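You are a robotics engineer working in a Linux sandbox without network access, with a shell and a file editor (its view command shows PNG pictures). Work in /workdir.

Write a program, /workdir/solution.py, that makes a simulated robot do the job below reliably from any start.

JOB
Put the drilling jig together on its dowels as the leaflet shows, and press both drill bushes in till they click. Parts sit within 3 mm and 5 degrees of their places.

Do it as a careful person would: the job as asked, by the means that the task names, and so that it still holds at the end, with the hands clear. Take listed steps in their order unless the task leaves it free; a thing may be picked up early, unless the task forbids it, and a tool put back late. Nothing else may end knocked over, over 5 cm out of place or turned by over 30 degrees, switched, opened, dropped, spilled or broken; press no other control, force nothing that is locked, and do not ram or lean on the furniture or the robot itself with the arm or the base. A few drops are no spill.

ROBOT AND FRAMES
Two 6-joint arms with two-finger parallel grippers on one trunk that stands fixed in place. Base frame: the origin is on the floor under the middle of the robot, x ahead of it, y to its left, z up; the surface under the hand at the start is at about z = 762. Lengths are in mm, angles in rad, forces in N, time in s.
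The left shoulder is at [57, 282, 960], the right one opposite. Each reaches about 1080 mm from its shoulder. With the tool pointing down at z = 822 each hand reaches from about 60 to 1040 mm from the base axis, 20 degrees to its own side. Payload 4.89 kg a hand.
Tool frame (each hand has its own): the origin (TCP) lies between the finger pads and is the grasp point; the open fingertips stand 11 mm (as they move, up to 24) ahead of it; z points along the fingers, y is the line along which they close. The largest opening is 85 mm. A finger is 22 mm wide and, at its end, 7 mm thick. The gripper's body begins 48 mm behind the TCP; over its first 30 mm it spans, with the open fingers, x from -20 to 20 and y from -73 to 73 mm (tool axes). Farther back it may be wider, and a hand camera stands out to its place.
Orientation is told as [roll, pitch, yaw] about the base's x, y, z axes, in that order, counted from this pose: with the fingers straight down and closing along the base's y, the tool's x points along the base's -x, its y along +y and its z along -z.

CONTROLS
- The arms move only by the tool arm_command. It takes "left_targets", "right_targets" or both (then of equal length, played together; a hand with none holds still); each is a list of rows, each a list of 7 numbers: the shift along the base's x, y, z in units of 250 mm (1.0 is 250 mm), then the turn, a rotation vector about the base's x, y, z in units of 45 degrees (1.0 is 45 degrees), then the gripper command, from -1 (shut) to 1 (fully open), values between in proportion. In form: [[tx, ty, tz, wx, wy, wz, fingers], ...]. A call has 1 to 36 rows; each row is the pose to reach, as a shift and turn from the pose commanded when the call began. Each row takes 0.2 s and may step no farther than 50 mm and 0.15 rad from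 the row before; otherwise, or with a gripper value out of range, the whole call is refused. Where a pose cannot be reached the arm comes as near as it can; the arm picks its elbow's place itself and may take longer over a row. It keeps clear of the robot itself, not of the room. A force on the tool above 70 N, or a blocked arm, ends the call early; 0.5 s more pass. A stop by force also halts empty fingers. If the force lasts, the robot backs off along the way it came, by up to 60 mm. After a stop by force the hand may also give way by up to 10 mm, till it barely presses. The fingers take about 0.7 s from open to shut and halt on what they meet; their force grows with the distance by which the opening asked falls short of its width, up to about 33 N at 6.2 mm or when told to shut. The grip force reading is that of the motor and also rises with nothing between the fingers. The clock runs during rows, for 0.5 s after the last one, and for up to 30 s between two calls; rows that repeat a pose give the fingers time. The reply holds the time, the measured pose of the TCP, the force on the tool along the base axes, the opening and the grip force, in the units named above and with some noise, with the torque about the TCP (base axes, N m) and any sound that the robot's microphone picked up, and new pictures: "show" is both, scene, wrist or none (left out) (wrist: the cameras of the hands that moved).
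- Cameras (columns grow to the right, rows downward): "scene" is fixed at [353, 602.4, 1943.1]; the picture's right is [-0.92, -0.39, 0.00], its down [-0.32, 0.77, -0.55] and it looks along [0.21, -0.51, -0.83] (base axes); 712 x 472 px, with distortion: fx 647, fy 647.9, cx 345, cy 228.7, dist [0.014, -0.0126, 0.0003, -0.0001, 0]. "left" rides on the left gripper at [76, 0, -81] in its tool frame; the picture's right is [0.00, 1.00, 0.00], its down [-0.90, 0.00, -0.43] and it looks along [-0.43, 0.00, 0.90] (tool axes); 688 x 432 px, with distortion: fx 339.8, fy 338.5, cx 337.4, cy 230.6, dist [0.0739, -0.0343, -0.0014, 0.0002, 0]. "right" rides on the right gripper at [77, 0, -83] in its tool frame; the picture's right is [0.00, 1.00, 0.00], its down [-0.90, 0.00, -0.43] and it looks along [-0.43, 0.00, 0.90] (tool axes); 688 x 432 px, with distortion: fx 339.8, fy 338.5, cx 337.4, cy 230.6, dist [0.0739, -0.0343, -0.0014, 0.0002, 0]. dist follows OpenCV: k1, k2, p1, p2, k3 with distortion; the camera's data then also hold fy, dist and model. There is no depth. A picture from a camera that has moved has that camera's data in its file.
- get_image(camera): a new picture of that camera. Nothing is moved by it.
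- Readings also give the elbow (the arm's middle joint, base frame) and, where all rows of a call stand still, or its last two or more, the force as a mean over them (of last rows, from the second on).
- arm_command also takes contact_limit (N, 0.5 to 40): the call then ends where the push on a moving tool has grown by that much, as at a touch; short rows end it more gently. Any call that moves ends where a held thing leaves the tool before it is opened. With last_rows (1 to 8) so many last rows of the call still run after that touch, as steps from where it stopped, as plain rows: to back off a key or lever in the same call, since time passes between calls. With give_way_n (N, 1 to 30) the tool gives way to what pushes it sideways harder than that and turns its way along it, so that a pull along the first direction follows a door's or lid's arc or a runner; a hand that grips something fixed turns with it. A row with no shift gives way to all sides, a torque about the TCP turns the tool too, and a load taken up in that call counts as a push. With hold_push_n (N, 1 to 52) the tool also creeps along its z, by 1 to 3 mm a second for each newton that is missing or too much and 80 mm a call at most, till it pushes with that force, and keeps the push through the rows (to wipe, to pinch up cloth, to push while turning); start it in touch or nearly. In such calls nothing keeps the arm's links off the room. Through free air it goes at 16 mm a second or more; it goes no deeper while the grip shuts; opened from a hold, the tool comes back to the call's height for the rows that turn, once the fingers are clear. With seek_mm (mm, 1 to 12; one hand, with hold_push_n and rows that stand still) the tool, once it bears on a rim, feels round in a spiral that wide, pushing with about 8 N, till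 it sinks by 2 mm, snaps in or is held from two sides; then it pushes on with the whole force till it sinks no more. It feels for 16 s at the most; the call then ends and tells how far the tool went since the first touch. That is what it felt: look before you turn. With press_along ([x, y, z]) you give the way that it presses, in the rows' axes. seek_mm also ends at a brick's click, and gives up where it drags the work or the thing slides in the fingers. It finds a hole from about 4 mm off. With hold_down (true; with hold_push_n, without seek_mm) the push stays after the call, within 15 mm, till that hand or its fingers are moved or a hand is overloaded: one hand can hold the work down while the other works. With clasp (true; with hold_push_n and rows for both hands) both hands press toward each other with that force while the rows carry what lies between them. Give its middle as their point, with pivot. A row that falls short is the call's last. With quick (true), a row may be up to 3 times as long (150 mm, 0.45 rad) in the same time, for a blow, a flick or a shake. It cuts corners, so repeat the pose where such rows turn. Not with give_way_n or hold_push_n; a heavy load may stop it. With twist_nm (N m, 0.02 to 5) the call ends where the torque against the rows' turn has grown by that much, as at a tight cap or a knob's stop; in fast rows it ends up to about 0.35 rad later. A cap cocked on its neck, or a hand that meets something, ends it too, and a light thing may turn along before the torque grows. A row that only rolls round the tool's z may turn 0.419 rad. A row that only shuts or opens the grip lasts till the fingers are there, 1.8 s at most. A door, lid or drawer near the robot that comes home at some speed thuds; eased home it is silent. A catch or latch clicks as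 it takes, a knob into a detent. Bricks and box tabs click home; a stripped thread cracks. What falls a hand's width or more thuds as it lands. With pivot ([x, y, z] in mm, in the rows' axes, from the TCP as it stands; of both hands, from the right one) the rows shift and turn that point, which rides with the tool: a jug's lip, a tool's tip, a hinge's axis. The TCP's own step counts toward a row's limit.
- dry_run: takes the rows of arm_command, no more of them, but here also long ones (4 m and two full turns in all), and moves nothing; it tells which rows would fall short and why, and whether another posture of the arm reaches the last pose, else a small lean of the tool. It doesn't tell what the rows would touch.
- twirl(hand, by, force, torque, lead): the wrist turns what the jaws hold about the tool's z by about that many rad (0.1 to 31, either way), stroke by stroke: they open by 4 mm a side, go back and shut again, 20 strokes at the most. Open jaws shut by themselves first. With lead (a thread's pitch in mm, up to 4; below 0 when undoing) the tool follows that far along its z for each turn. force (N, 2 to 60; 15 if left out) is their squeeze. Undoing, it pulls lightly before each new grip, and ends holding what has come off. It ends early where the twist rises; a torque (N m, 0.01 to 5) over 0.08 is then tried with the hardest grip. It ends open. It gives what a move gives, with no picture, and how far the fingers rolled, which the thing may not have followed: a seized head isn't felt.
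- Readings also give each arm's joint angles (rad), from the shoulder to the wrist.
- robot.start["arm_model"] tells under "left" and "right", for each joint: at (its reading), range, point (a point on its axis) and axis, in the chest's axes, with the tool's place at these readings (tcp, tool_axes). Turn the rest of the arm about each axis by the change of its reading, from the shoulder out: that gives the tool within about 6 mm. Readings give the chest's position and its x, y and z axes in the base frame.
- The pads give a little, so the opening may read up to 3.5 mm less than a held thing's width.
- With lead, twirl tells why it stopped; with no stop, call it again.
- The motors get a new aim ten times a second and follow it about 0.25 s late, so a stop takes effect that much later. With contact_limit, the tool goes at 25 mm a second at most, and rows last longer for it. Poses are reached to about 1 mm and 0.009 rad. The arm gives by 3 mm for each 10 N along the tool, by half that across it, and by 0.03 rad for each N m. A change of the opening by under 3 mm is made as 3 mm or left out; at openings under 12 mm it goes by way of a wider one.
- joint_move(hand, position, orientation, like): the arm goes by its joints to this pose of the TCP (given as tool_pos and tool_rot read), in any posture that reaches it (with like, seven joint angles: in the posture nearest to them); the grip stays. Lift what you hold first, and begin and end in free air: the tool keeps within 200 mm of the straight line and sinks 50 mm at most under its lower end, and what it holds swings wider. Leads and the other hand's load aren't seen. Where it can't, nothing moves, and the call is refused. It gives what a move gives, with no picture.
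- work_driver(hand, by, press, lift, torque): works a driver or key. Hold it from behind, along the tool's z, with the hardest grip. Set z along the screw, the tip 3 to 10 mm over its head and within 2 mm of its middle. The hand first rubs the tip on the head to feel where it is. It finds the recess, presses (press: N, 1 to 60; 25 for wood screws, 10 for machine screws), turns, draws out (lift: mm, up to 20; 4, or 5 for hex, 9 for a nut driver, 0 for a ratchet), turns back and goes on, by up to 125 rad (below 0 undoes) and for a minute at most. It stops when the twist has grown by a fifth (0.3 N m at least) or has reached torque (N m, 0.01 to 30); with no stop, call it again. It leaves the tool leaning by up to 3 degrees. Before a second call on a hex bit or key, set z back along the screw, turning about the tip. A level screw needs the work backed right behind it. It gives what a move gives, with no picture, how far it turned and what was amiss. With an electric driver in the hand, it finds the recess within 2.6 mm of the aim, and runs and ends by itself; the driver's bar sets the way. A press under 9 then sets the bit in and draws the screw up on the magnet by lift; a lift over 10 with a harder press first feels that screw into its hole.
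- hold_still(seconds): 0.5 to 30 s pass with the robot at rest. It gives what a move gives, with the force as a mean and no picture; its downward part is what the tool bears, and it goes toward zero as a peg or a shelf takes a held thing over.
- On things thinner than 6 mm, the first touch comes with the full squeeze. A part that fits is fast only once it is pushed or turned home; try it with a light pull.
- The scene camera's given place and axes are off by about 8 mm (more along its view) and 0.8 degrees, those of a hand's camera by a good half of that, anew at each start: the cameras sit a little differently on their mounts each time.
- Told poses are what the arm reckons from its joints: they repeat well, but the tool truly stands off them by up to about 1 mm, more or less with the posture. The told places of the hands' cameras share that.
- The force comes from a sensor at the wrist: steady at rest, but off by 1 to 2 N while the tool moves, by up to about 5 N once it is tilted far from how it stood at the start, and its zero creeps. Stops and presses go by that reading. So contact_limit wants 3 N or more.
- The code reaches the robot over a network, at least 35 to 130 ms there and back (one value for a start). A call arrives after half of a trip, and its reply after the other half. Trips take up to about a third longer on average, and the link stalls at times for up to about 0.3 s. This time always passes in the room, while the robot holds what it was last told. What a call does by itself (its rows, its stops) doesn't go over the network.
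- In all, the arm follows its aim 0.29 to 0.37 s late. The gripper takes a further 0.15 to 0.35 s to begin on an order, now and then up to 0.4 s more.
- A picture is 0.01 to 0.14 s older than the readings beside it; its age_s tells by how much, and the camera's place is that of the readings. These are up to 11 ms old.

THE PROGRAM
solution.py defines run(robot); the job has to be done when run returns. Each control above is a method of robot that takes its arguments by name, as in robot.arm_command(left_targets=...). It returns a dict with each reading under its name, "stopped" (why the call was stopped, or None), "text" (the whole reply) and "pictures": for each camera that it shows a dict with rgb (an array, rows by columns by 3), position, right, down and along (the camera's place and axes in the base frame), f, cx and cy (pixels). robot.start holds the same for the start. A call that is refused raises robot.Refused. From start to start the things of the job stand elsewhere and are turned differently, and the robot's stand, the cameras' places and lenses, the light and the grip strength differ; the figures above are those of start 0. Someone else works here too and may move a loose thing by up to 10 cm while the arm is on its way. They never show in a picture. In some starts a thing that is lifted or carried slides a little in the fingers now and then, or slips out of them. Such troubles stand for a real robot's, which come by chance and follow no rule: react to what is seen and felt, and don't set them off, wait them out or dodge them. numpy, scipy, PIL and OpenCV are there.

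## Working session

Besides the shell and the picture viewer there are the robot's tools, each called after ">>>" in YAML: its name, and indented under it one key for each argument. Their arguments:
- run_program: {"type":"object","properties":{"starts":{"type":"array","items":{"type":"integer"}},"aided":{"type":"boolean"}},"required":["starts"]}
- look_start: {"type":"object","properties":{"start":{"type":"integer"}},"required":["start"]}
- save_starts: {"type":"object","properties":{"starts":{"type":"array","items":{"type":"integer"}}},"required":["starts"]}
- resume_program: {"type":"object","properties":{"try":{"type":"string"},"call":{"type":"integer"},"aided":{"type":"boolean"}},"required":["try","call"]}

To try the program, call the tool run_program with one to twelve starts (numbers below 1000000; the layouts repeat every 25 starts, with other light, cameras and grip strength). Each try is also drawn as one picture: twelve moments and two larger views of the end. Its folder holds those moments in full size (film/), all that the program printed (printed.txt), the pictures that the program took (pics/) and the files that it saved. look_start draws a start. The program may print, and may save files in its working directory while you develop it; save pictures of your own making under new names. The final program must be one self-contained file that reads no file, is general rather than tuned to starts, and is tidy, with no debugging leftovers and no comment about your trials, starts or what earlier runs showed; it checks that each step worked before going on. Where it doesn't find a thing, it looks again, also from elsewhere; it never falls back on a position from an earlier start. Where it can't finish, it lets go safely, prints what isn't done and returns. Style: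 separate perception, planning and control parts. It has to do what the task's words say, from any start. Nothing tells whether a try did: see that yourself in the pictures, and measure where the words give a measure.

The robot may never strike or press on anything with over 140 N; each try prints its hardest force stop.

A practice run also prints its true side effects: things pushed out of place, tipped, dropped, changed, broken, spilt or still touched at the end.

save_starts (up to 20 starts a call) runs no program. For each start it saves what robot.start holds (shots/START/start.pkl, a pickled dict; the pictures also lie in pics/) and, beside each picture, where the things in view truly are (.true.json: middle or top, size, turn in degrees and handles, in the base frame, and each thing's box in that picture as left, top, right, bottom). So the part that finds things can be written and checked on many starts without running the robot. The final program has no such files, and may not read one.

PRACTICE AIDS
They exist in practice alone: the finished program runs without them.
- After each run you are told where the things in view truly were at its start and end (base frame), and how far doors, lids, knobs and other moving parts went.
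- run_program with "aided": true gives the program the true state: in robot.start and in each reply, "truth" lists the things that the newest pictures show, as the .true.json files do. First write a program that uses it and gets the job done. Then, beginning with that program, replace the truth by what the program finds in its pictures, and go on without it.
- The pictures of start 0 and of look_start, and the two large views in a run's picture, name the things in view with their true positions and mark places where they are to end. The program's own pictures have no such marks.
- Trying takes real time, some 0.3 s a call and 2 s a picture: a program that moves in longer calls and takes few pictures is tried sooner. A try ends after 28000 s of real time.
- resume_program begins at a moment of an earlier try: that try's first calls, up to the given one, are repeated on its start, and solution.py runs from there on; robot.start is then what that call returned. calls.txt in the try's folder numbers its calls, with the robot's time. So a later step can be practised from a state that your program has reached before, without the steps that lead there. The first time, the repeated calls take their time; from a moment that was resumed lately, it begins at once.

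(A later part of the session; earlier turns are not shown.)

```bash
cd /workdir; cat dev/p26_find.py dev/p30_kin.py
```

```text
# ======================================================================================
# Perception: finding the parts
# ======================================================================================


@dataclass
class Sighting:
    place: np.ndarray
    support: float  # 0 to 1: how well the edges in view bear it out; enough for a part that is known to be there
    merit: float    # 0 to 1: how well its whole outline and its colour do


def colour_cast(views):
    """The colour that the green board has in a camera's pictures."""
    grid = np.array(list(itertools.product(range(-105, 180, 10), range(-300, 300, 10), [BOARD_LEVEL + 1])))
    colours = np.vstack([view.colours[view.index(view.project(grid[view.shows(grid, ON_BOARD)]))] for view in views])
    return np.median(colours[colours[:, 0] < np.median(colours[:, 0]) + 0.1], axis=0)


def likeness(view, kind, index):
    """How much the picture's pixels look like the kind, from 0 to 1."""
    return 1 / (1 + (((view.colours[index] - np.float32(kind.colour)) / np.float32(kind.variance)) ** 2).sum(-1) ** 2 / 4)


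def colour_votes(view, kind, places):
    """For each pose, how many points inside the part have its colour, and how many are in view."""
    in_camera = np.float32(inverse(view.place) @ places)
    index = view.index(view.pixels_of(carry_all(in_camera, np.float32(kind.core))))
    shown = view.open_view[index]
    return (likeness(view, kind, index) * shown).sum(1), shown.sum(1)


def edge_votes(view, kind, places, count=45):
    """For each pose, how many points on the part's edges lie on edges of the picture, and how many are in view."""
    in_camera = np.float32(inverse(view.place) @ places)
    axes, middle = in_camera[:, :3, :3].transpose(0, 2, 1), in_camera[:, None, :3, 3]
    rows = np.float32(kind.shape.edges[::len(kind.shape.edges) // count | 1])
    points, tangents = rows[:, :3] @ axes + middle, rows[:, 3:6] @ axes
    eyes = -(middle @ in_camera[:, :3, :3])[:, 0]
    facing = np.any([eyes @ n.T > (n * rows[:, :3]).sum(1) for n in (rows[:, 6:9], rows[:, 9:12])], axis=0)
    if kind.round:
        for block in kind.shape.blocks:
            heights = block.place[2, 3] + np.linspace(-0.8, 0.8, int(block.half[2] / 2.5))[:, None] * block.half[2]
            core = middle + heights * axes[:, 2:]
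            aside = unit(np.cross(axes[:, 2:], core)) * block.half[0]
            points = np.concatenate([points, core + aside, core - aside], axis=1)
        added = points.shape[1] - len(rows)
        tangents = np.concatenate([tangents, axes[:, 2:].repeat(added, 1)], axis=1)
        facing = np.concatenate([facing, np.ones((len(places), added), bool)], axis=1)
    way = tangents[..., :2] * points[..., 2:] - points[..., :2] * tangents[..., 2:]
    direction = np.rint(np.arctan2(way[..., 1], way[..., 0]) * 8 / np.pi).astype(np.intp) % 8
    index = view.index(view.pixels_of(points))
    shown = facing & view.open_view[index]
    return (view.edge_maps[(direction, *index)] * shown).sum(1), shown.sum(1)


def share(votes, views, kind, places, doubt):
    """The share of votes over all views; doubt is so many votes against, for poses that hardly show."""
    yes, count = np.zeros((2, len(places)))
    for view in views:
        near = view.within(view.project(places[:, :3, 3]), -20)
        if near.any():
            found = votes(view, kind, places[near])
            yes[near] += found[0]
            count[near] += found[1]
    return yes / (count + doubt)


def likely_spots(views, kind, terrain, known_edges, middle, reach):
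    """Spots of a grid where the pictures have the kind's colour, and edges near by that no known thing explains."""
    spacing = 2.5 if kind.round else 4.0
    low, high = np.maximum(middle[:2] - reach, SEARCHED[0]), np.minimum(middle[:2] + reach, SEARCHED[1])
    spots = np.stack(np.meshgrid(*(np.arange(a, b, spacing) for a, b in zip(low, high)), [0.0]), -1).reshape(-1, 3)
    spots[:, 2] = terrain.height(spots)
    spots = spots[np.min([block.distance(spots + 7 * Z) for block in ROUND_BOARD], axis=0) > 10]
    yes, count = np.zeros((2, len(spots)))
    for view in views:
        scale = view.focal[0] / (view.eye[2] - BOARD_LEVEL)

        def widened(image, radius):
            return cv2.dilate(image, np.ones((int(radius * scale) * 2 + 1,) * 2, np.uint8))

        explained = np.uint8(~view.open_view)
        explained[view.index(view.project(known_edges))] = 1
        strange = cv2.blur(view.edge_maps.max(0) * (1 - widened(explained, 4.5)), (7, 7))
        colour = likeness(view, kind, ...)
        index = view.index(view.project(spots + 7 * Z))
        yes += view.open_view[index] * (widened(strange, 6 if kind.round else 20)[index] > 0.25) * widened(colour, 2.5)[index]
        count += view.open_view[index]
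    return spots[yes > np.maximum(0.6 * count, 0.5)]


def resting_places(kind, terrain, spots):
    """The poses in which the kind can rest with its middle over the spots: flat, or leaning on what is next to it."""
    angles, radii = np.linspace(0, 2 * np.pi, 24, endpoint=False), np.arange(1.0, kind.radius, 2)
    ways = np.column_stack([np.cos(angles), np.sin(angles), 0 * angles])
    rises = terrain.height(spots[:, None, None] + radii[:, None, None] * ways) - spots[:, 2:, None]
    nearest = (rises > 3).any(2).argmax(1)
    rises = rises[np.arange(len(spots)), nearest]
    away = -unit((rises > 3) @ ways)[:, None]
    step = np.where(rises > 3, rises, np.inf).min(1)[:, None]
    apart = np.where(np.isfinite(step), radii[nearest, None], np.inf)
    places = []
    for rest in kind.rests:
        standing = kind.round and abs(rest[2, 2]) > 0.99
        span = np.pi if kind.reversible else 2 * np.pi
        yaws = [0] if standing else np.linspace(0, span, int(span * max(kind.radius, 16) / 5), endpoint=False)
        axes = np.array([turn(Z * yaw) @ rest for yaw in yaws])
        lift = -(kind.skin @ rest[2]).min()
        extent = (np.abs(away[:, 0] @ axes) @ np.abs(kind.skin).max(0)).T
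        leaning = (apart < extent - 3) & (kind is not BUSH)
        angle = foot = np.zeros(leaning.shape)
        for _ in range(5):
            foot = (np.where(leaning, apart, 0) - lift * np.sin(angle)) / np.cos(angle)
            angle = np.where(leaning, np.arcsin(np.clip(step / np.maximum(foot + extent, 1), 0, 0.85)), 0)
        tipped = Rotation.from_rotvec((np.cross(Z, away) * angle[..., None]).reshape(-1, 3)).as_matrix()
        found = np.tile(np.eye(4), (*angle.shape, 1, 1))
        found[..., :3, :3] = tipped.reshape(*angle.shape, 3, 3) @ axes
        found[..., :3, 3] = spots[:, None]
        found[..., 2, 3] += np.where(leaning, step, 0) - foot * np.sin(angle) + lift * np.cos(angle)
        places.append(found[(angle < 1) & (foot > -4)])
    return np.concatenate(places)


def sighting(views, kind, place, others, spread=3.0, level=False):
    """Refines a pose in which the part is thought to rest, and tells how well the pictures bear it out."""
    views = [view for view in views if view.shows(carry(place, kind.core), others).mean() > 0.25]
    if not views:
        return Sighting(place, 0.0, 0.0)

    def fitted(near, rise, tip):
        belief = Belief(near, (spread, spread, rise, tip, tip, spread / max(kind.radius, 20)))
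        return fit_shape(views, kind.shape, belief, others=others)

    def better(fit, other):
        return other if other.whole > fit.whole + 0.02 else fit

    fit = fitted(place, 0.5, 0.01)
    if len(views) > 1 and not level:
        fit = better(fit, fitted(place, 3, 0.15))
    along = fit.place[:3, 2 if kind.round else 0]
    if kind.radius > 25 and abs(along[2]) < 0.7 and fit.support > 0.25:  # its sides don't tell where its ends are
        slides = np.arange(-0.4, 0.4, 1.5 / kind.radius) * kind.radius
        places = np.array([shifted(fit.place, along * slide) for slide in slides])
        best = share(functools.partial(edge_votes, count=400), views, kind, places, 25).argmax()
        if abs(slides[best]) > 2:
            fit = better(fit, fitted(places[best], 0.5, 0.01))
    inside = carry(fit.place, kind.core)
    votes = np.concatenate([likeness(view, kind, view.index(view.project(inside[view.shows(inside, others)])))
                            for view in views])
    return Sighting(fit.place, fit.support * fit.count / (fit.count + 10), fit.whole * min(1, votes.sum() / (len(votes) + 1) / 0.7))


def promising_places(views, bench, part, middle, reach):
    """A few distinct poses of the part, within reach of a point, that the pictures roughly agree with."""
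    kind, terrain = part.kind, bench.terrain(part)
    spots = likely_spots(views, kind, terrain, bench.edge_points(part), middle, reach)
    if not len(spots):
        return []
    places = resting_places(kind, terrain, spots)
    colour = np.minimum(share(colour_votes, views, kind, places, 2), 0.7) / 0.7
    best = np.flatnonzero(colour > 0.6 * colour.max(initial=0))
    score = colour[best] * share(functools.partial(edge_votes, count=14), views, kind, places[best], 8)
    best = best[np.argsort(-score)[:8000]]
    places, score = places[best], colour[best] * share(edge_votes, views, kind, places[best], 25)
    chosen = []
    while len(chosen) < 9 and score.max(initial=0) > 0.08:
        chosen.append(places[score.argmax()])
        apart = np.linalg.norm(places[:, :3, 3] - chosen[-1][:3, 3], axis=1)
        alike = (places[:, :3, 2] @ chosen[-1][:3, 2] > 0.7) if kind is BUSH else True
        score[(apart < max(kind.radius / 3, 9)) & alike] = 0
        score[apart < kind.radius] *= 0.85
    return chosen


def find_seated(views, bench, part):
    """Sightings of the part in the racks and in the jig."""
    others = bench.blocks(part)
    return ([sighting(views, part.kind, slot, others, 1.0, level=True) for slot in bench.free_slots(part.kind)]
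            + [sighting(views, part.kind, seat, others, 1.5) for seat in bench.next_seats(part.kind)])


def find_resting(views, bench, part, middle, reach):
    """Sightings of the part as it lies on or leans against things within reach of a point."""
    others = bench.blocks(part)
    return [sighting(views, part.kind, place, others) for place in promising_places(views, bench, part, middle, reach)]


def fit_jig(views, bench, others):
    """The jig's fit, near to where it was or else wherever it has been moved."""
    jig = Kind("jig", bench.jig())
    fit = fit_shape(views, jig.shape, Belief(bench.base, (0.6, 0.6, 0.2, 0.0005, 0.0005, 0.003)), (6, 3, 2), others)
    if fit.support > 0.55 or fit.count < 100:
        return fit
    shifts = np.array(list(itertools.product(np.arange(-110, 111, 4), np.arange(-110, 111, 4), [0])))
    places = np.concatenate([shifted(np.repeat([nudged(bench.base, np.r_[0, 0, 0, Z * rad(yaw)])], len(shifts), 0), shifts)
                             for yaw in range(-20, 21, 2)])
    best = np.argsort(-share(edge_votes, views, jig, places, 25))[:2000]
    best = best[np.argsort(-share(functools.partial(edge_votes, count=400), views, jig, places[best], 100))[:8]]
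    fits = [fit_shape(views, jig.shape, Belief(place, (4, 4, 0.2, 0.0005, 0.0005, 0.03)), others=others) for place in places[best]]
    return max([fit] + [other for other in fits if other.support > fit.support + 0.15], key=lambda fit: fit.support)


def fit_held(views, kind, held, sinking):
    """Where a part is in the tool's frame. It may have turned between the pads since it was held so, and slid down.

    sinking is the way down, in the tool's frame, as the part was taken up.
    """
    ways = unit(np.array([sinking, -views[0].tool[2, :3]]) * (1, 0, 1))
    views = [view.in_tool_frame() for view in views]
    stayed = fit_shape(views, kind.shape, Belief(held, (0.5, 0.15, 0.8, 0.003, 0.015, 0.003)))
    if stayed.support > 0.8:
        return stayed
    slides = np.array([way * length + np.cross(way, Y) * aside for way in ways
                       for length in np.arange(0, 21, 1.25) for aside in (-1.5, 0, 1.5)])
    pivot = pose(Z * (tip_ahead(views[0].gap) - 8))
    turned = [pivot @ pose(rotation=turn(Y * angle)) @ inverse(pivot) @ held for angle in np.linspace(-0.5, 0.5, 29)]
    places = np.concatenate([shifted(np.repeat([a], len(slides), 0), slides) for a in turned])
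    cores = carry_all(places, kind.core)
    score = share(edge_votes, views, kind, places, 12) - np.linalg.norm(cores - carry(held, kind.core), axis=2).mean(1) / 400
    fits = []
    for _ in range(6):
        best = score.argmax()
        fits.append(fit_shape(views, kind.shape, Belief(places[best], (1, 0.15, 1.2, 0.003, 0.025, 0.003)), (4, 2.5, 2)))
        score[np.linalg.norm(cores - cores[best], axis=2).max(1) < 3] = 0

    def weight(fit):
        return fit.support * min(1, fit.count / (0.9 * stayed.count + 1))

    slid = max(fits, key=weight)
    return slid if weight(slid) > stayed.support + 0.1 else stayed


def squared_in_fingers(kind, held, closing):
    """A part's pose in the tool's frame once the pads have centred it and turned the given axis of it along their line."""
    axis = held[:3, :3] @ closing
    if kind.round and not closing[2]:
        axis = unit(Y - held[:3, 2] * held[1, 2])
    axes = turn(np.cross(axis, Y) * np.sign(axis[1])) @ held[:3, :3]
    return pose(held[:3, 3] * (1, 0, 1), axes)
# ======================================================================================
# Planning: the arms' reach, the room to move in, and ways through it
# ======================================================================================


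class Kinematics:
    """One arm's joints and links. The right arm is reckoned as it is, the left as its mirror image."""

    def __init__(self, start, side):
        model = start["arm_model"][side]
        points, axes = np.array(model["point"]), np.array(model["axis"])
        self.mirror = np.array([1.0, 1.0 if side == "right" else -1.0, 1.0])
        self.root = points[0] + start["chest position"]
        across = axes[1]

        def length(a, b):
            return np.linalg.norm(np.cross(b - a, across))

        self.upper, self.fore = length(points[1], points[3]), length(points[3], points[4])
        self.aside = abs((points[5] - points[0]) @ across)
        self.wrist = abs((points[6] - points[5]) @ axes[5])
        self.hand = abs((model["tcp"] - points[5]) @ axes[6])
        self.origin = np.eye(4)  # the work frame's pose, as this arm reckons it

    @property
    def shoulder(self):
        return carry(inverse(self.origin), self.root)

    def parked(self, other=False):
        """The pose in which this hand, or the other one, waits out of the way."""
        place = self.root + np.array([390, -50, 110]) * self.mirror
        return inverse(self.origin) @ pose(place * (1, -1 if other else 1, 1), DOWN)

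    def joints(self, tools):
        """The elbow-up joint angles for tool poses (n, 4, 4); NaN where out of reach."""
        tools = self.origin @ np.reshape(tools, (-1, 4, 4))
        x_axis, z_axis = tools[:, :3, 0] * self.mirror, tools[:, :3, 2] * self.mirror
        wrist = (tools[:, :3, 3] - self.root) * self.mirror - self.hand * z_axis
        with np.errstate(invalid="ignore"):
            pan = np.arctan2(wrist[:, 1], wrist[:, 0]) - np.arcsin(self.aside / np.hypot(*wrist[:, :2].T))
            ahead = np.column_stack([np.cos(pan), np.sin(pan), 0 * pan])
            across = np.cross(Z, ahead)
            swing = np.arccos(np.clip((z_axis * across).sum(1), -1, 1))
            pitch = np.arctan2(-(z_axis * ahead).sum(1), -z_axis[:, 2])
            link = ahead * np.cos(pitch)[:, None] - Z * np.sin(pitch)[:, None]
            roll = np.arctan2((np.cross(-link, x_axis) * z_axis).sum(1), -(link * x_axis).sum(1))
            end = wrist - self.wrist * link
            out, up = (end * ahead).sum(1), end[:, 2]
            elbow = np.arccos((out**2 + up**2 - self.upper**2 - self.fore**2) / (2 * self.upper * self.fore))
        lift = np.arctan2(out, up) - np.arctan2(self.fore * np.sin(elbow), self.upper + self.fore * np.cos(elbow))
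        return np.column_stack([pan, lift, elbow, lift + elbow - pitch, swing, roll])

    def chain(self, joints):
        """The tool poses and the points (n, 4, 3) of elbow, forearm's end and the two wrist joints."""
        pan, lift, elbow, bend, swing, roll = (q[:, None] for q in np.reshape(joints, (-1, 6)).T)
        ahead = X * np.cos(pan) + Y * np.sin(pan)
        across = np.cross(Z, ahead)
        pitch = lift + elbow - bend
        link = ahead * np.cos(pitch) - Z * np.sin(pitch)
        z_axis = across * np.cos(swing) - (ahead * np.sin(pitch) + Z * np.cos(pitch)) * np.sin(swing)
        x_axis = -link * np.cos(roll) - np.cross(z_axis, link) * np.sin(roll)
        knee = self.upper * (ahead * np.sin(lift) + Z * np.cos(lift))
        end = knee + self.fore * (ahead * np.sin(lift + elbow) + Z * np.cos(lift + elbow))
        first = end + self.aside * across
        second = first + self.wrist * link
        points = np.stack([knee, end, first, second], axis=1) * self.mirror + self.root
        x_axis, z_axis = x_axis * self.mirror, z_axis * self.mirror
        tools = np.tile(np.eye(4), (len(points), 1, 1))
        tools[:, :3] = np.stack([x_axis, np.cross(z_axis, x_axis), z_axis, points[:, 3] + self.hand * z_axis], axis=2)
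        back = inverse(self.origin)
        return back @ tools, carry(back, points)

    @staticmethod
    def slack(joints):
        """How far the joints are from a stop or a stretched or folded posture; below 0 where they can't go."""
        pan, lift, elbow, bend, swing, roll = np.moveaxis(joints, -1, 0)
        pitch = lift + elbow - bend
        room = [elbow - 0.22, 2.55 - elbow, rad(168) - np.abs(roll), rad(62) - np.abs(swing - np.pi / 2),
                pitch + rad(95), rad(62) - pitch, lift + 0.6, rad(100) - np.abs(pan)]
        return np.nan_to_num(np.min(room, axis=0), nan=-1.0)
```

```bash
cd /workdir; cat dev/p32_room.py dev/p34_hold.py
```

```text
class Terrain:
    """The heights of the things on the bench. Whatever is above them may rise freely."""

    LOW, CELLS, CELL = np.array([-640.0, -760.0]), np.array([880, 1216]), 1.25

    def __init__(self, blocks):
        heights = np.full(self.CELLS, BENCH_LEVEL, np.float32)
        for block in blocks:
            reach = np.abs(block.place[:2, :3]) @ block.half
            first, last = self.cells(block.place[:2, 3] - reach), self.cells(block.place[:2, 3] + reach) + 1
            xs, ys = (self.LOW[i] + np.arange(first[i], last[i]) * self.CELL for i in (0, 1))
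            patch = heights[first[0]:last[0], first[1]:last[1]]
            if not block.round and np.abs(block.place[:3, :3].diagonal()).min() > 0.99995:
                np.maximum(patch, block.place[2, 3] + block.half[2], out=patch)
            else:
                sky = np.stack(np.broadcast_arrays(xs[:, None], ys, 1000.0), -1)
                np.maximum(patch, 1000 - block.entry(sky, -Z), out=patch)
        self.maps = {0: heights}

    def cells(self, places):
        return np.clip((places - self.LOW) / self.CELL + 0.5, 0, self.CELLS - 1).astype(int)

    def height(self, points, margin=0.0):
        """The greatest height within the margin round each point."""
        count = int(round(margin / self.CELL))
        if count not in self.maps:
            form = cv2.MORPH_ELLIPSE if 1 < count < 10 else cv2.MORPH_RECT
            self.maps[count] = cv2.dilate(self.maps[0], cv2.getStructuringElement(form, (2 * count + 1,) * 2))
        cells = self.cells(points[..., :2])
        return self.maps[count][cells[..., 0], cells[..., 1]]

    def room(self, places, points, margin):
        """For each pose, how high the points that it carries stay above the things."""
        where = carry_all(places, points)
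        return (where[..., 2] - self.height(where, margin)).min(1)


@functools.cache
def hand_points(gap):
    """Points all over the fingers' ends, and all over the rest of the hand."""
    fingers = finger_blocks(gap)
    ends = np.vstack([block.skin(4.5) for block in fingers[:2]] + [block.skin(8) for block in fingers[2:4]])
    ends = ends[ends[:, 2] > tip_ahead(gap) - 33]
    corner = (np.abs(ends[:, 0]) > 10) & (ends[:, 2] > tip_ahead(gap) - 1)
    ends[corner, 0] *= 9.5 / 11
    ends[corner, 2] -= 1.5
    rest = [block.skin(15) for block in fingers[4:]] + [block.skin(20) for block in HAND_BODY]
    return ends, np.vstack(rest)


def hand_fits(terrain, tools, gap, spare=0.0):
    """Where the hand keeps clear of the things, with that much to spare."""
    ends, rest = hand_points(round(gap))
    fits = terrain.room(tools, ends, 1.2 + spare) > 0.8 + spare / 3
    fits[fits] = terrain.room(tools[fits], rest, 6 + spare) > 3 + spare
    return fits


def arm_fits(terrain, kinematics, joints):
    """Where the joints are usable and the arm's links keep clear of the things and of the other arm."""
    fits = kinematics.slack(joints) > 0
    links = kinematics.chain(joints[fits])[1]
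    points = np.concatenate([links[:, :-1] * share + links[:, 1:] * (1 - share) for share in (0, 0.33, 0.67)], axis=1)
    apart = np.linalg.norm((points - kinematics.parked(other=True)[:3, 3])[..., :2], axis=-1)
    fits[fits] = ((points[..., 2] - terrain.height(points, 60) > 65) & (apart > 260)).all(1)
    return fits


FLOOR_OF_WAYS = 14.0  # above a part that lies on the board, wherever it may have been moved


def straight_leg(a, b):
    step = offset(a, b)
    count = int(max(np.linalg.norm(step[:3]) / 12, np.linalg.norm(step[3:]) / 0.06)) + 2
    return np.array([blend(a, b, share) for share in np.linspace(0, 1, count)])


def plan_way(terrain, kinematics, start, end, gap, load=None):
    """Legs of tool poses from start to end that keep clear of the things; None if there are none.

    The hand draws back and up as far as needed, swings over by its joints and comes down again.
    load holds points of the carried thing, in the tool's frame.
    """
    load = Z[None] * tip_ahead(gap) if load is None else load

    def free(tools, spare):
        joints = kinematics.joints(tools)
        return (arm_fits(terrain, kinematics, joints).all() and np.abs(np.diff(joints, axis=0)).max() < 0.6
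                and hand_fits(terrain, tools, gap, spare).all()
                and terrain.room(tools, load, 2 + spare).min() > spare * (1 + np.ptp(load) / 250)
                and (spare == 0 or carry_all(tools, load)[..., 2].min() > FLOOR_OF_WAYS))

    def exits(tool):
        home = unit((kinematics.shoulder - tool[:3, 3]) * (1, 1, 0))
        ways = [Z * up + back * length for back in (-X, home) for length, up in
                ((0, 0), (0, 30), (0, 60), (25, 60), (50, 20), (60, 110), (110, 40), (130, 150), (220, 80), (220, 260))]
        legs = [straight_leg(tool, shifted(tool, way)) for way in np.unique(ways, axis=0)]
        return [leg for leg in legs if free(leg[-1:].repeat(2, 0), 12) and free(leg[min(2, len(leg) - 1):].repeat(2, 0), 0)]

    def length(legs):
        return sum(np.linalg.norm(leg[-1, :3, 3] - leg[0, :3, 3]) for leg in legs)

    def swing(a, b):
        first, last = kinematics.joints([a, b])
        count = int(max(np.abs(last - first).max() / 0.08, np.linalg.norm(a[:3, 3] - b[:3, 3]) / 15)) + 2
        return kinematics.chain(np.linspace(first, last, count))[0]

    if kinematics.slack(kinematics.joints([start, end])).min() > 0:
        direct = swing(start, end)
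        if free(direct, 12):
            return [direct]
    for out, back in sorted(itertools.product(exits(start), exits(end)), key=length)[:60]:
        over = swing(out[-1], back[-1])
        if free(over, 12):
            return [leg for leg in (out, over, back[::-1]) if leg is over or length([leg]) > 1]
    return None


def plan_view(terrain, kinematics, mount, target, distance, yaw=0.0, lean=0.0):
    """A tool pose, near to the wished yaw and lean, from which the camera looks at the target; None if there's none."""
    outward = unit((target - kinematics.shoulder) * (1, 1, 0))
    sight = carry(mount, unit(np.array([0, -0.1, 1])) * distance)
    changes = sorted(itertools.product(range(0, 50, 8), (0, 15, -15, 35, -35, 60, -60)), key=lambda c: c[0] + abs(c[1]) / 2)
    axes = [turn(np.cross(outward, Z) * rad(tilt)) @ tool_axes(yaw + rad(twist), lean) for tilt, twist in changes]
    tools = np.array([pose(target - a @ sight, a) for a in axes])
    joints = kinematics.joints(tools)
    fits = arm_fits(terrain, kinematics, joints) & hand_fits(terrain, tools, OPEN, 20) & (kinematics.slack(joints) > 0.1)
    return tools[fits.argmax()] if fits.any() else None


# ======================================================================================
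# Planning: how to hold a part, and where to set it down if one grasp won't do
# ======================================================================================

LEEWAY = 9.0      # how much wider than a part the fingers open
STAND_OFF = 50.0  # how far back from a grasp the hand takes its last look
STOP_COST = 2.0   # of setting a part down and taking it up anew, in the terms of all costs below


@dataclass
class Grasps:
    """Ways to hold a part: the tool's poses in its frame, the gaps of the fingers, and what speaks against each."""

    tools: np.ndarray
    widths: np.ndarray
    costs: np.ndarray


def grasp_cost(kind, tool, width):
    """Grows as the pads' patch of contact gets small or far from the part's middle; infinite if the part is in the way."""
    body, back, tip = kind.shape.blocks[0], inverse(tool), tip_ahead(width)
    half = np.array([3.2, 3.2, body.half[2]]) if kind.round else body.half
    middle = carry(back, body.place[:3, 3])
    patch = np.stack(np.broadcast_arrays(np.arange(-10.5, 11)[:, None], middle[1], tip - 0.5 - np.arange(24)), -1)
    patch = patch[(np.abs(carry(inverse(body.place) @ tool, patch)) < half).all(-1)]
    area = len(patch) * (3 if kind.round else 1)
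    skin = carry(back, kind.skin)
    if (area < 100 or (skin[np.abs(skin[:, 0]) < 24, 2] < tip - 52).any()
            or min(block.distance(skin).min() for block in HAND_BODY) < 8):
        return np.inf
    return 70 / min(area, 380) + (np.linalg.norm(patch.mean(0) - middle) / 32) ** 2


@functools.cache
def grasps_of(kind):
    """The grasps of a kind, less those that its symmetries give."""
    body, found = kind.shape.blocks[0], []
    for axis in (1, 2) if kind.round else np.flatnonzero(body.half < 32):
        closing, width = np.eye(3)[axis], np.ptp(kind.skin[:, axis]).round()
        short, long = sorted({0, 1, 2} - {axis}, key=lambda i: i if kind.round else body.half[i])
        anchors = np.array([0, 0.3, -0.3, 0.6, -0.6]) * max(body.half[long], 12)
        angles = [0] if kind.round and axis == 2 else range(0, 180 if kind.reversible else 360, 15)
        for angle, anchor, depth in itertools.product(angles, anchors, range(-5, 14, 2)):
            approach = turn(closing * rad(angle)) @ np.eye(3)[short]
            middle = body.place[:3, 3] * (1 - closing) + anchor * np.eye(3)[long] + (depth - tip_ahead(width)) * approach
            tool = pose(middle, frame(approach, np.cross(closing, approach)))
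            found.append((tool, width, grasp_cost(kind, tool, width)))
    return Grasps(*map(np.array, zip(*(grasp for grasp in found if grasp[2] < 8))))


def backed(tools, distance):
    return tools @ pose(-Z * distance)


def room_costs(terrain, tools, width, opening):
    """Infinite where the hand can't come in, close and open; above 0 where that is tight."""
    fits = np.ones(len(tools), bool)
    for gap, distance in ((width, 0), (opening, 0), (opening, 20), (opening, STAND_OFF)):
        fits[fits] = hand_fits(terrain, backed(tools[fits], distance), gap)
    costs = np.where(fits, 0.0, np.inf)
    costs[fits] += 0.1 * ~hand_fits(terrain, tools[fits], width, 1.5) + 0.3 * ~hand_fits(terrain, tools[fits], opening, 3)
    return costs


def reach_costs(terrain, kinematics, tools, rise):
    """Infinite where the arm can't get to the pose, back from it and up; above 0 near its limits."""
    joints = kinematics.joints(tools)
    fits, slack = arm_fits(terrain, kinematics, joints), kinematics.slack(joints)
    for away in (backed(tools, STAND_OFF), shifted(tools, Z * rise)):
        slack[fits] = np.minimum(slack[fits], kinematics.slack(kinematics.joints(away[fits])))
    return np.where(fits & (slack > 0.03), 0.04 / np.maximum(slack, 0.03) + 0.02 * joints[:, 5] ** 2, np.inf)


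@dataclass
class Holds:
    """For each arm and grasp, the best way to hold a part at one place."""

    costs: np.ndarray   # arms x grasps
    tools: np.ndarray   # the tool's poses
    places: np.ndarray  # the part's poses, turned by the symmetry that goes with the grasp

    def best(self, further):
        """The indices of arm and grasp for which these costs and further ones are least, and their sum."""
        total = self.costs + further
        return np.unravel_index(total.argmin(), total.shape), total.min()


def holds_at(terrain, reaches, kind, grasps, place, easy_lean=rad(60), rise=40.0, skew=0.0):
    """How the arms can hold a part at a place. With a skew, the fingers come in tipped and turn the part as they close."""
    places = place @ kind.symmetries
    tips = np.array([pose(Z * tip_ahead(width)) for width in grasps.widths])
    tools = places[:, None] @ (grasps.tools @ tips @ pose(rotation=turn(X * skew)) @ np.linalg.inv(tips))
    lean = np.arccos(np.clip(-tools[..., 2, 2], -1, 1))
    tip = np.arcsin(np.clip(np.abs(tools[..., 2, 1]), 0, 1))
    usable = (lean < rad(66)) & (tip < (rad(12) if kind.round else rad(40)))
    costs = np.full((len(reaches), *lean.shape), np.inf)
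    for k, kinematics in enumerate(reaches):
        costs[k, usable] = reach_costs(terrain, kinematics, tools[usable], rise)
    for width in np.unique(grasps.widths):
        some = np.isfinite(costs).any(0) & (grasps.widths == width)
        costs[:, some] += room_costs(terrain, tools[some], width, opening_for(width, skew))
    costs += (lean / easy_lean) ** 2 + tip**2 + 10 * abs(skew)
    best = costs.argmin(1)
    return Holds(costs.min(1), tools[best, np.arange(len(tips))], places[best])


def opening_for(width, skew=0.0):
    return min(width + LEEWAY + 30 * abs(skew), OPEN)


def resting_stops(terrain, kind):
    """Poses on free spots of the board and the bench in which a part can be set down, each with its cost."""
    spots = np.array(list(itertools.product(range(-240, 160, 20), range(-280, 300, 20), [0.0])))
    spots[:, 2] = terrain.height(spots)
    room = sum(terrain.height(spots, margin) < spots[:, 2] + 1 for margin in (25, 40, 55, 70, 90, 115))
    room = room + 0.5 * (terrain.height(spots, 150) < 0) - np.abs(np.abs(spots[:, 1]) - 140) / 1000
    inside = ON_BOARD[0].distance(spots * (0.9, 1, 0) + (BOARD_LEVEL - 6) * Z) < -5.9
    stops = []
    for level, side in itertools.product((BOARD_LEVEL, BENCH_LEVEL), (1, -1)):
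        some = (np.abs(spots[:, 2] - level) < 1) & (spots[:, 1] * side >= 0) & (inside | (level == BENCH_LEVEL))
        spot = spots[np.argmax(np.where(some, room, -1))]
        for rest in kind.rests[:3]:
            heights = kind.skin @ rest[2]
            crowded = terrain.height(spot, np.ptp(heights)) > 0
            cost = STOP_COST + 0.2 * (level == BENCH_LEVEL) + np.ptp(heights) / 120 * (1 + crowded)
            standing = kind.round and abs(rest[2, 2]) > 0.99
            for yaw in [0] if standing else range(0, 180 if kind.reversible else 360, 30):
                place = pose(spot - Z * heights.min(), turn(Z * rad(yaw)) @ rest)
                under = carry(place, kind.skin)
                if terrain.height(under).min() > spot[2] - 1 and terrain.height(under, 15).max() < spot[2] + 1:
                    stops.append((place, cost))
    return stops


@dataclass
class Move:
    """One hand's hold on a part, to take it up or to put it down."""

    hand: int
    tool: np.ndarray
    place: np.ndarray
    width: float
    cost: float
    skew: float = 0.0
    home: bool = False  # whether the place is the part's place in the jig


class Route:
    """Plans a loose part's way into the jig, with stops on the bench where it has to change hands or grasps."""

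    def __init__(self, bench, reaches, part, step):
        self.reaches, self.part, self.goal = reaches, part, bench.goal(step)
        self.terrain, self.grasps = bench.terrain(part), grasps_of(part.kind)
        self.direct = self.at_goal(reaches, self.grasps).costs

    def holds(self, reaches, grasps, place, **options):
        return holds_at(self.terrain, reaches, self.part.kind, grasps, place, **options)

    def at_goal(self, reaches, grasps, short=0.0):
        return self.holds(reaches, grasps, shifted(self.goal, Z * short), easy_lean=rad(24), rise=self.part.kind.depth + 25)

    def stops(self):
        """The possible stops, each with the cost of the way on from it, and the costs of going on by each grasp."""
        stops = resting_stops(self.terrain, self.part.kind)
        holds = [self.holds(self.reaches, self.grasps, place).costs for place, _ in stops]
        onward, rest = self.direct, []
        for _ in range(3):
            rest = [cost + (hold + self.grasps.costs + onward).min() for (_, cost), hold in zip(stops, holds)]
            onward = np.min([self.direct] + [hold + cost for hold, cost in zip(holds, rest)], axis=0)
        return [(place, cost) for (place, _), cost in zip(stops, rest) if cost < np.inf], onward

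    def taking(self, by_stops):
        """The best move to take the part up; its cost is that of the whole way."""
        moves = []
        for skew in (0, 0.2, -0.2, 0.4, -0.4) if by_stops and not self.part.kind.round else (0,):
            holds = self.holds(self.reaches, self.grasps, self.part.place, skew=skew)
            best, cost = holds.best(self.grasps.costs + (self.stops[1] if by_stops else self.direct))
            moves.append(Move(best[0], holds.tools[best], holds.places[best], self.grasps.widths[best[1]], cost, skew))
        return min(moves, key=lambda move: move.cost)

    def putting(self, hand, held, width, patience=0.0):
        """The moves by which a hand that holds the part as given can put it down, the best first.

        With patience, the jig is preferred to a stop by that much.
        """
        reach, grasp = self.reaches[hand:hand + 1], Grasps(inverse(held)[None], np.array([width]), np.zeros(1))

        def move(holds, cost, home=False):
            return Move(hand, holds.tools[0, 0], holds.places[0, 0], width, holds.costs[0, 0] + cost, home=home)

        home = min((move(self.at_goal(reach, grasp, short), short / 10 - patience, home=True) for short in (0, 2, 4)),
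                   key=lambda move: move.cost)
        first = home.cost < STOP_COST + self.direct.min()
        if first:
            yield home
        others = [move(self.holds(reach, grasp, place), cost) for place, cost in self.stops[0]] + [home] * (not first)
        yield from sorted((move for move in others if move.cost < np.inf), key=lambda move: move.cost)


def plan_step(bench, reaches, parts, step):
    """The route and the first move of whichever of the parts is best put in at a step."""
    routes = [Route(bench, reaches, part, step) for part in parts]
    plans = [(route, route.taking(by_stops=False)) for route in routes]
    if min(move.cost for _, move in plans) > 2 * STOP_COST + 0.5:
        plans = [(route, route.taking(by_stops=True)) for route in routes[:2]] + plans[2:]
    return min(plans, key=lambda plan: plan[1].cost)


def plan_press(terrain, kinematics, point, near):
    """A tool pose, as upright as can be and near to the given one, in which the shut fingertips touch a point."""
    tips = hand_points(0)[0]
    outward = unit((point - kinematics.shoulder) * (1, 1, 0))
    tools = []
    for tilt, yaw in itertools.product((0, 6, 12, 18, 25, 32), range(0, 360, 15)):
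        axes = turn(np.cross(outward, Z) * rad(tilt)) @ tool_axes(rad(yaw))
        heights = tips @ axes[2]
        tools.append(pose(point - axes @ tips[heights < heights.min() + 0.6].mean(0), axes))
    tools = np.array(tools)
    turns = np.linalg.norm(turn_of(tools[:, :3, :3] @ near[:3, :3].T), axis=1)
    costs = reach_costs(terrain, kinematics, tools, 30) + (np.arccos(np.clip(-tools[:, 2, 2], -1, 1)) / 0.3) ** 2 + 0.3 * turns
    costs[~hand_fits(terrain, shifted(tools, 3 * Z), SHUT)] = np.inf
    return tools[costs.argmin()] if costs.min() < np.inf else None
```

```bash
cd /workdir; cat dev/p40_arm.py dev/p50_skills.py
```

```text
# ======================================================================================
# Control: one arm
# ======================================================================================

ROWS_PER_CALL, ROW_SHIFT, ROW_TURN = 36, 44.0, 0.135


def rows_along(leg):
    """Poses along a leg, evenly spaced and each within one row's step of the one before."""
    shifts = np.linalg.norm(np.diff(leg[:, :3, 3], axis=0), axis=1)
    turns = np.linalg.norm(turn_of(leg[1:, :3, :3] @ leg[:-1, :3, :3].transpose(0, 2, 1)), axis=1)
    along = np.r_[0, np.cumsum(np.maximum(shifts / ROW_SHIFT, turns / ROW_TURN) + 1e-9)]
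    marks = np.interp(np.linspace(0, along[-1], int(along[-1]) + 2)[1:-1], along, np.arange(len(leg)))
    return [blend(leg[int(mark)], leg[int(mark) + 1], mark % 1) for mark in marks] + [leg[-1]]


class Arm:
    """Moves one hand. Its poses are those of the true gripper, in the work frame."""

    def __init__(self, robot, side):
        self.robot, self.side = robot, side
        self.kinematics = Kinematics(robot.start, side)
        self.reading = robot.start
        self.opening = OPEN
        self.gripper = np.eye(4)
        self.told_mount = inverse(self.told_pose) @ told_place(robot.start["pictures"][side])
        self.mount, self.cast = self.told_mount, (0.0, 0.0)
        self.told_aim, self.averaged = self.told_pose, 1
        self.clicks = 0
        self.zero = np.zeros(3)  # what the force reads with nothing touched

    def read(self, name):
        return np.array(self.reading[f"{self.side}_{name}"], float)

    def from_told(self, tool):
        return inverse(self.kinematics.origin) @ tool @ self.gripper

    @property
    def told_pose(self):
        return pose(self.read("tool_pos"), Rotation.from_euler("xyz", self.read("tool_rot")).as_matrix() @ DOWN)

    @property
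    def pose(self):
        return self.from_told(self.told_pose)

    @property
    def aim(self):
        """The commanded pose. The tool scatters round it, so moves are reckoned from it and not from the last reading."""
        return self.from_told(self.told_aim)

    @property
    def gap(self):
        return float(self.read("finger_gap"))

    @property
    def force(self):
        return self.read("contact_force") @ self.kinematics.origin[:3, :3]

    def set_calibration(self, mount, gripper, base):
        """Takes the true places of camera and gripper, and moves the work frame onto the base."""
        self.gripper, self.mount = gripper, inverse(gripper) @ mount
        self.kinematics.origin = self.kinematics.origin @ pose(base[:3, 3], turn(Z * turn_of(base[:3, :3])[2]))

    def command(self, targets, **options):
        """Plays one row for each pose; returns why it stopped, or None."""
        begin, targets = self.told_aim, self.kinematics.origin @ np.array(targets) @ inverse(self.gripper)
        fingers = np.clip(2 * self.opening / OPEN - 1, -1, 1)
        rows = [np.r_[(row - begin)[:3, 3] / 250, turn_of(row[:3, :3] @ begin[:3, :3].T) / (np.pi / 4), fingers].tolist()
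                for row in targets]
        self.reading = self.robot.arm_command(**{f"{self.side}_targets": rows}, **options)
        stopped, aim = self.reading["stopped"], targets[-1]
        self.clicks += any(line.startswith("heard") and ("snap" in line or "click" in line)
                           for line in self.reading["text"].splitlines())
        if stopped and "row's line" in stopped:
            way = unit((aim - begin)[:3, 3])
            aim = pose(aim[:3, 3] + way * ((self.told_pose - aim)[:3, 3] @ way), aim[:3, :3])
        elif stopped or "hold_push_n" in options:
            aim, self.averaged = self.told_pose, 0
        if not stopped and np.linalg.norm(self.force) < 4:
            self.averaged = min(self.averaged + 1, 5)
            near = np.linalg.norm(offset(aim, self.told_pose) / (2, 2, 2, 0.02, 0.02, 0.02)) < 1
            aim = blend(aim, self.told_pose, 1 / self.averaged if near else 1)
        self.told_aim = aim
        return stopped

    def play(self, legs, **options):
        """Moves along legs of poses that begin at the aim; returns why it stopped, or None."""
        rows = [row for leg in legs for row in rows_along(leg) + [leg[-1]]]
        for first in range(0, len(rows), ROWS_PER_CALL):
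            stopped = self.command(rows[first:first + ROWS_PER_CALL], **options)
            if stopped:
                return stopped
        return None

    def follow(self, target, **options):
        """Moves to a pose on the straight way; returns why it stopped, or None."""
        return self.play([straight_leg(self.aim, target)], **options)

    def shift(self, way, pace=ROW_SHIFT, **options):
        """Moves the aim along a straight way, pace mm a row; returns why it stopped, or None."""
        count = min(int(np.linalg.norm(way) / pace) + 1, ROWS_PER_CALL)
        return self.command([shifted(self.aim, way * (k + 1) / count) for k in range(count)], **options)

    def stand(self, rows, **options):
        return self.command([self.aim] * rows, **options)

    def seek(self, force, width):
        """Feels round for the hole that a part stands on the rim of, and pushes it in."""
        self.stand(5, hold_push_n=force, press_along=[0, 0, -1], seek_mm=width)

    def push(self, target, force):
        """Pushes down toward a pose till the tool is there, bears that force or a click is heard; then eases off.

        Under load the arm yields sideways too, which would cock the part; each step makes up for that.
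        """
        clicks = self.clicks
        for _ in range(30):
            apart, felt = (target - self.pose)[:3, 3], self.force - self.zero
            log('      push',apart,felt)  #D
            if apart[2] > 0 or felt[2] > force or self.clicks > clicks:
                break
            aside = (np.clip(0.9 * apart, -0.8, 0.8) + felt / 7) * (1, 1, 0)
            if self.command([shifted(self.aim, aside - Z * np.clip((force + 2 - felt[2]) / 1.8, 1, 3))] * 2):
                break
        self.ease()

    def ease(self):
        """Takes the load off the tool without moving it."""
        if np.linalg.norm(self.force - self.zero) > 3:
            self.command([blend(self.aim, pose(self.pose[:3, 3], self.aim[:3, :3]), share) for share in (0.4, 0.7, 1)])

    def set_opening(self, opening):
        self.opening = opening
        self.stand(2)

    def picture(self):
        self.stand(1)
        return self.robot.get_image(camera=self.side)["pictures"][self.side], self.gap

    def view_of(self, picture, gap):
        return View(picture, self.mount, self.from_told(told_place(picture) @ inverse(self.told_mount)), gap, self.cast)

    def look(self):
        return self.view_of(*self.picture())


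# ======================================================================================
# Control: looking, taking, inserting and pressing
# ======================================================================================

STILL_THERE = 0.33  # the support from which on a known part is believed to lie where it was
GRIP_PUSH, TIP_PUSH = 20.0, 55.0  # the hardest push on a part that is held, and with the shut fingertips


class Trouble(Exception):
    """Something didn't go as planned; the text tells what."""


@dataclass
class Load:
    """The part in a hand."""

    arm: Arm
    route: Route
    held: np.ndarray     # its pose in the tool's frame
    width: float
    sinking: np.ndarray  # the way down in the tool's frame, as it was taken up

    @property
    def part(self):
        return self.route.part

    @property
    def place(self):
        return self.arm.pose @ self.held


class Hands:
    """Works with one arm at a time, while the other waits out of the way."""

    def __init__(self, robot):
        self.arms = [Arm(robot, side) for side in ("left", "right")]
        self.reaches = [arm.kinematics for arm in self.arms]
        self.bench = Bench()
        self.unseen = [box_between((-250, -420, BENCH_LEVEL), (200, 400, 40))]  # where anything may lie
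        self.busy = list(self.arms)
        self.load = None
        self.focus = np.zeros(3)  # where the work is going on

    def terrain(self):
        return Terrain(self.bench.blocks() + self.unseen)

    # ---- moving about

    def park(self, arm):
        if arm in self.busy:
            self.swing(arm, arm.kinematics.parked())
            self.busy.remove(arm)

    def travel(self, arm, target):
        for other in self.arms:
            if other is not arm:
                self.park(other)
        self.busy = [arm]
        self.swing(arm, target)

    def way_to(self, arm, target):
        load = self.load and carry(self.load.held, self.load.part.kind.skin)
        return plan_way(self.terrain(), arm.kinematics, arm.aim, target, self.load.width if self.load else arm.opening, load)

    def swing(self, arm, target):
        """Moves through free air. A hand that is hemmed in feels its way up first."""
        for _ in range(3):
            if legs := self.way_to(arm, target):
                return self.check(arm.play(legs))
            log('   HEMMED',arm.aim[:3,3],target[:3,3])  #D
            if self.way_to(arm, arm.kinematics.parked()):
                break
            arm.shift(unit(Z - arm.aim[:3, 2]) * 30, contact_limit=8)
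        raise Trouble(f"there is no free way for the {arm.side} hand")

    def check(self, stopped=None):
        """Raises Trouble if the part has left the fingers, or a move through free air was stopped."""
        if self.load and self.load.arm.gap < self.load.width - 5:
            load, self.load = self.load, None
            self.focus = load.place[:3, 3]
            raise Trouble(f"the {load.part.kind.name} slipped out of the fingers")
        if stopped:
            raise Trouble(f"a move was stopped ({stopped})")

    def picture_of(self, arm, target, distance, yaw=0.0, lean=0.0):
        """Takes a picture of a point with a hand's camera; None if the hand can't get there."""
        tool = plan_view(self.terrain(), arm.kinematics, arm.mount, np.array(target, float), distance, rad(yaw), rad(lean))
        if tool is None:
            return None
        self.travel(arm, tool)
        return arm.picture()

    def find_jig(self, views):
        """Corrects the jig's pose; tells how far it has moved."""
        others = [block for part in self.bench.loose() if part.place is not None for block in part.kind.shape.at(part.place)]
        others += self.load.part.kind.shape.at(self.load.place) if self.load else []
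        fit, before = fit_jig(views, self.bench, others), self.bench.base
        log(f'   jig sup {fit.support:.2f} n {fit.count}',offset(self.bench.base,fit.place)*DEG); keep('jig',views[-1],items=[(self.bench.jig(),fit.place)])  #D
        if fit.support > 0.4:
            self.bench.move_base(pose(fit.place[:3, 3], turn(Z * turn_of(fit.place[:3, :3])[2])))
        return np.abs(carry(self.bench.base, HOLES) - carry(before, HOLES)).max()

    def fit_in_jig(self, views, part, near):
        """The fit of a part that is thought to sit at a pose in the jig."""
        sway = 1.0 / part.kind.radius
        belief = Belief(near, (0.8, 0.8, 0.3, sway, sway, sway))
        return fit_shape(views, part.kind.shape, belief, (5, 3, 2), self.bench.blocks(part))

    # ---- taking a part

    def take(self, route, move):
        arm, part, kind = self.arms[move.hand], route.part, route.part.kind
        self.focus = part.place[:3, 3]
        arm.opening = opening_for(move.width, move.skew)
        self.travel(arm, backed(move.tool, STAND_OFF))
        view = arm.look()
        seen = sighting([view], kind, move.place, self.bench.blocks(part), 1.5)
        log(f'  take {kind.name} {arm.side} lean {np.degrees(np.arccos(min(1,-move.tool[2,2]))):.0f} skew {move.skew} w {move.width:.0f} cost {move.cost:.1f} sup {seen.support:.2f} merit {seen.merit:.2f}',offset(move.place,seen.place)*DEG,'at',move.place[:3,3].round(),truth_error(arm,kind,seen.place)); keep('take',view,items=[(kind.name,seen.place)])  #D
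        if seen.support < STILL_THERE or np.linalg.norm((seen.place - move.place)[:3, 3]) > 6:
            part.place = None
            raise Trouble(f"the {kind.name} isn't where it was")
        part.place, tool = seen.place, seen.place @ inverse(move.place) @ move.tool
        self.check(arm.follow(backed(tool, 36)))
        if arm.follow(tool, contact_limit=8) and np.linalg.norm(offset(arm.pose, tool)[:3]) > 2.5:
            log('   met',offset(tool,arm.pose)*DEG,arm.force)  #D
            arm.follow(backed(tool, STAND_OFF))
            raise Trouble(f"the fingers met something on their way to the {kind.name}")
        arm.set_opening(SHUT)
        log('   gap',arm.gap,'F',arm.force,'off',offset(tool,arm.pose)*DEG)  #D
        if not -4 < arm.gap - move.width < 2.5 + 20 * abs(move.skew):
            self.let_go(arm, max(arm.gap, move.width))
            raise Trouble(f"the fingers didn't close on the {kind.name} as they should")
        closing = np.eye(3)[np.abs((inverse(move.place) @ move.tool)[:3, 1]).argmax()]
        held = squared_in_fingers(kind, inverse(arm.pose) @ part.place, closing)
        self.load, part.place = Load(arm, route, held, move.width, -arm.pose[2, :3]), None
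        self.check(arm.shift(Z * 36, pace=8))

    def let_go(self, arm, width):
        if self.load:
            self.load.part.place, self.load = self.load.place, None
        arm.set_opening(opening_for(width))
        arm.follow(backed(arm.aim, STAND_OFF))

    # ---- putting it down

    def hover(self, patience):
        """Carries the part to just above where it is best put down; returns that move and views from there."""
        load, arm, kind = self.load, self.load.arm, self.load.part.kind
        for _ in range(4):
            for move in itertools.islice(load.route.putting(self.arms.index(arm), load.held, load.width, patience), 6):
                above = shifted(move.tool, Z * (kind.depth * move.home + 7))
                if self.way_to(arm, shifted(above, Z * 20)):
                    break
            else:
                raise Trouble(f"the {kind.name} can't be put anywhere as it is held")
            self.travel(arm, shifted(above, Z * 20))
            self.focus, views = move.place[:3, 3], [arm.look()]
            touched = arm.follow(above, contact_limit=6)
            self.check()
            views.append(arm.look())
            fit = fit_held(views, kind, load.held, load.sinking)
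            log(f'   held sup {fit.support:.2f} n {fit.count}',np.r_[fit.place[:3,3]-load.held[:3,3],turn_of(fit.place[:3,:3]@load.held[:3,:3].T)[1]*57.3],truth_error(arm,kind,views[-1].tool@fit.place),'TOUCHED' if touched else '',f'home {move.home} lean {np.degrees(np.arccos(min(1,-move.tool[2,2]))):.0f}'); [keep('held',v,items=[(kind.name,v.tool@fit.place)],before=load.held,sinking=load.sinking) for v in views]  #D
            slid = np.abs(carry(fit.place, kind.core) - carry(load.held, kind.core)).max()
            load.held = fit.place
            if slid < 2.5 and not (touched and move.home):
                return move, views
            self.check(arm.shift(Z * 20))
        raise Trouble(f"the {kind.name} can't be brought to its place")

    def set_down(self):
        """Lowers the part till it stands on something, and lets go."""
        load, arm = self.load, self.load.arm
        arm.zero = arm.force
        for _ in range(6):
            if arm.shift(-Z * 50, pace=2, contact_limit=4):
                break
        arm.ease()
        log('   set at',load.place[:3,3],load.place[:3,2],arm.force,truth_error(arm,load.part.kind,load.place))  #D
        self.focus = load.place[:3, 3]
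        self.let_go(arm, load.width)
        place = load.part.place
        sunk = -self.bench.terrain(load.part).room(place[None], load.part.kind.skin, 0)[0]
        load.part.place = shifted(place, Z * sunk) if abs(sunk) < 3 else None

    def insert(self, step, move, views, tries):
        """Brings the part into its seat, as far as it goes while the fingers hold it; False if it doesn't enter."""
        load, arm, kind = self.load, self.load.arm, self.load.part.kind
        if self.find_jig(views) > 5:
            return False
        if kind is BUSH:
            bridge = next(part for part in self.bench.parts if part.kind is BRIDGE)
            bridge.place = self.fit_in_jig(views, bridge, bridge.place).place
        goal = nearest_equal(kind, self.bench.entry(step), move.place)
        tool = goal @ inverse(load.held)

        def height():
            return load.place[2, 3] - goal[2, 3]

        def entered():
            return height() < kind.depth - (2 if kind.round else 2.5)

        for force in (12, 18):
            arm.follow(shifted(tool, Z * (kind.depth + 5)))
            arm.follow(shifted(tool, Z * (kind.depth + 2.5)))
            arm.zero = arm.force
            log('   aligned',np.r_[load.place[:3,3]-goal[:3,3],turn_of(load.place[:3,:3]@goal[:3,:3].T)]*DEG,'entry',(goal-self.bench.goal(step))[:2,3])  #D
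            arm.shift(-Z * (height() + 3), pace=2, contact_limit=force - 3)
            log(f'   down h {height():.1f}',load.place[:2,3]-goal[:2,3],'F',arm.force,said(arm),truth_error(arm,kind,goal))  #D
            if not entered():
                arm.seek(force, 2 + tries)
                log(f'   SEEK h {height():.1f}',load.place[:2,3]-goal[:2,3],'F',arm.force,said(arm),truth_error(arm,kind,goal))  #D
            self.check()
            if entered():
                break
            arm.shift(Z * 7)
        else:
            return False
        if height() > 1.2:
            arm.push(tool if kind is DOWEL else shifted(arm.pose, -Z * height()), GRIP_PUSH)
            log(f'   more h {height():.1f}',load.place[:2,3]-goal[:2,3],'F',arm.force,said(arm),truth_error(arm,kind,goal))  #D
        arm.ease()
        place = shifted(self.bench.goal(step), Z * max(height(), 0))
        self.let_go(arm, load.width)
        load.part.place = place
        return True

    def press(self, arm, part, step, clicked):
        """Feels with the shut fingertips how high a part stands in its seat, and presses it home; False if it stays up."""
        kind, goal = part.kind, self.bench.goal(step)
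        self.focus = goal[:3, 3]
        top = Z * kind.skin[:, 2].max()
        home = plan_press(self.bench.terrain(part), arm.kinematics, carry(goal, top), arm.pose)
        if home is None:
            raise Trouble(f"the {kind.name} can't be reached to press it")
        touch = shifted(home, carry(nearest_equal(kind, part.place, goal), top) - carry(goal, top))
        arm.opening, clicks = SHUT, arm.clicks
        self.travel(arm, shifted(touch, Z * 24))
        arm.zero = arm.force

        def height():
            return (arm.pose - home)[2, 3]

        if not arm.follow(shifted(touch, Z * 3), contact_limit=6):
            arm.shift(-Z * (height() + 6), pace=2, contact_limit=6)
        log(f'   press 8 h {height():.1f}',(arm.pose-home)[:2,3],'F',arm.force,said(arm),truth_error(arm,kind,goal))  #D
        if kind is BUSH and not clicked and height() > -3:
            arm.push(shifted(home, -Z * 3), TIP_PUSH)
            log(f'   press 55 h {height():.1f}',(arm.pose-home)[:2,3],'clicks',arm.clicks-clicks,truth_error(arm,kind,goal))  #D
        elif height() > 1.2:
            arm.push(shifted(home, Z * 0.3), TIP_PUSH)
            log(f'   press 55 h {height():.1f}',(arm.pose-home)[:2,3],truth_error(arm,kind,goal))  #D
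        left = height()
        part.place = shifted(goal, Z * max(left, 0))
        arm.shift(Z * 14, pace=10)
        arm.opening = 50
        arm.shift(Z * 35)
        return abs(left) < 1.5
```

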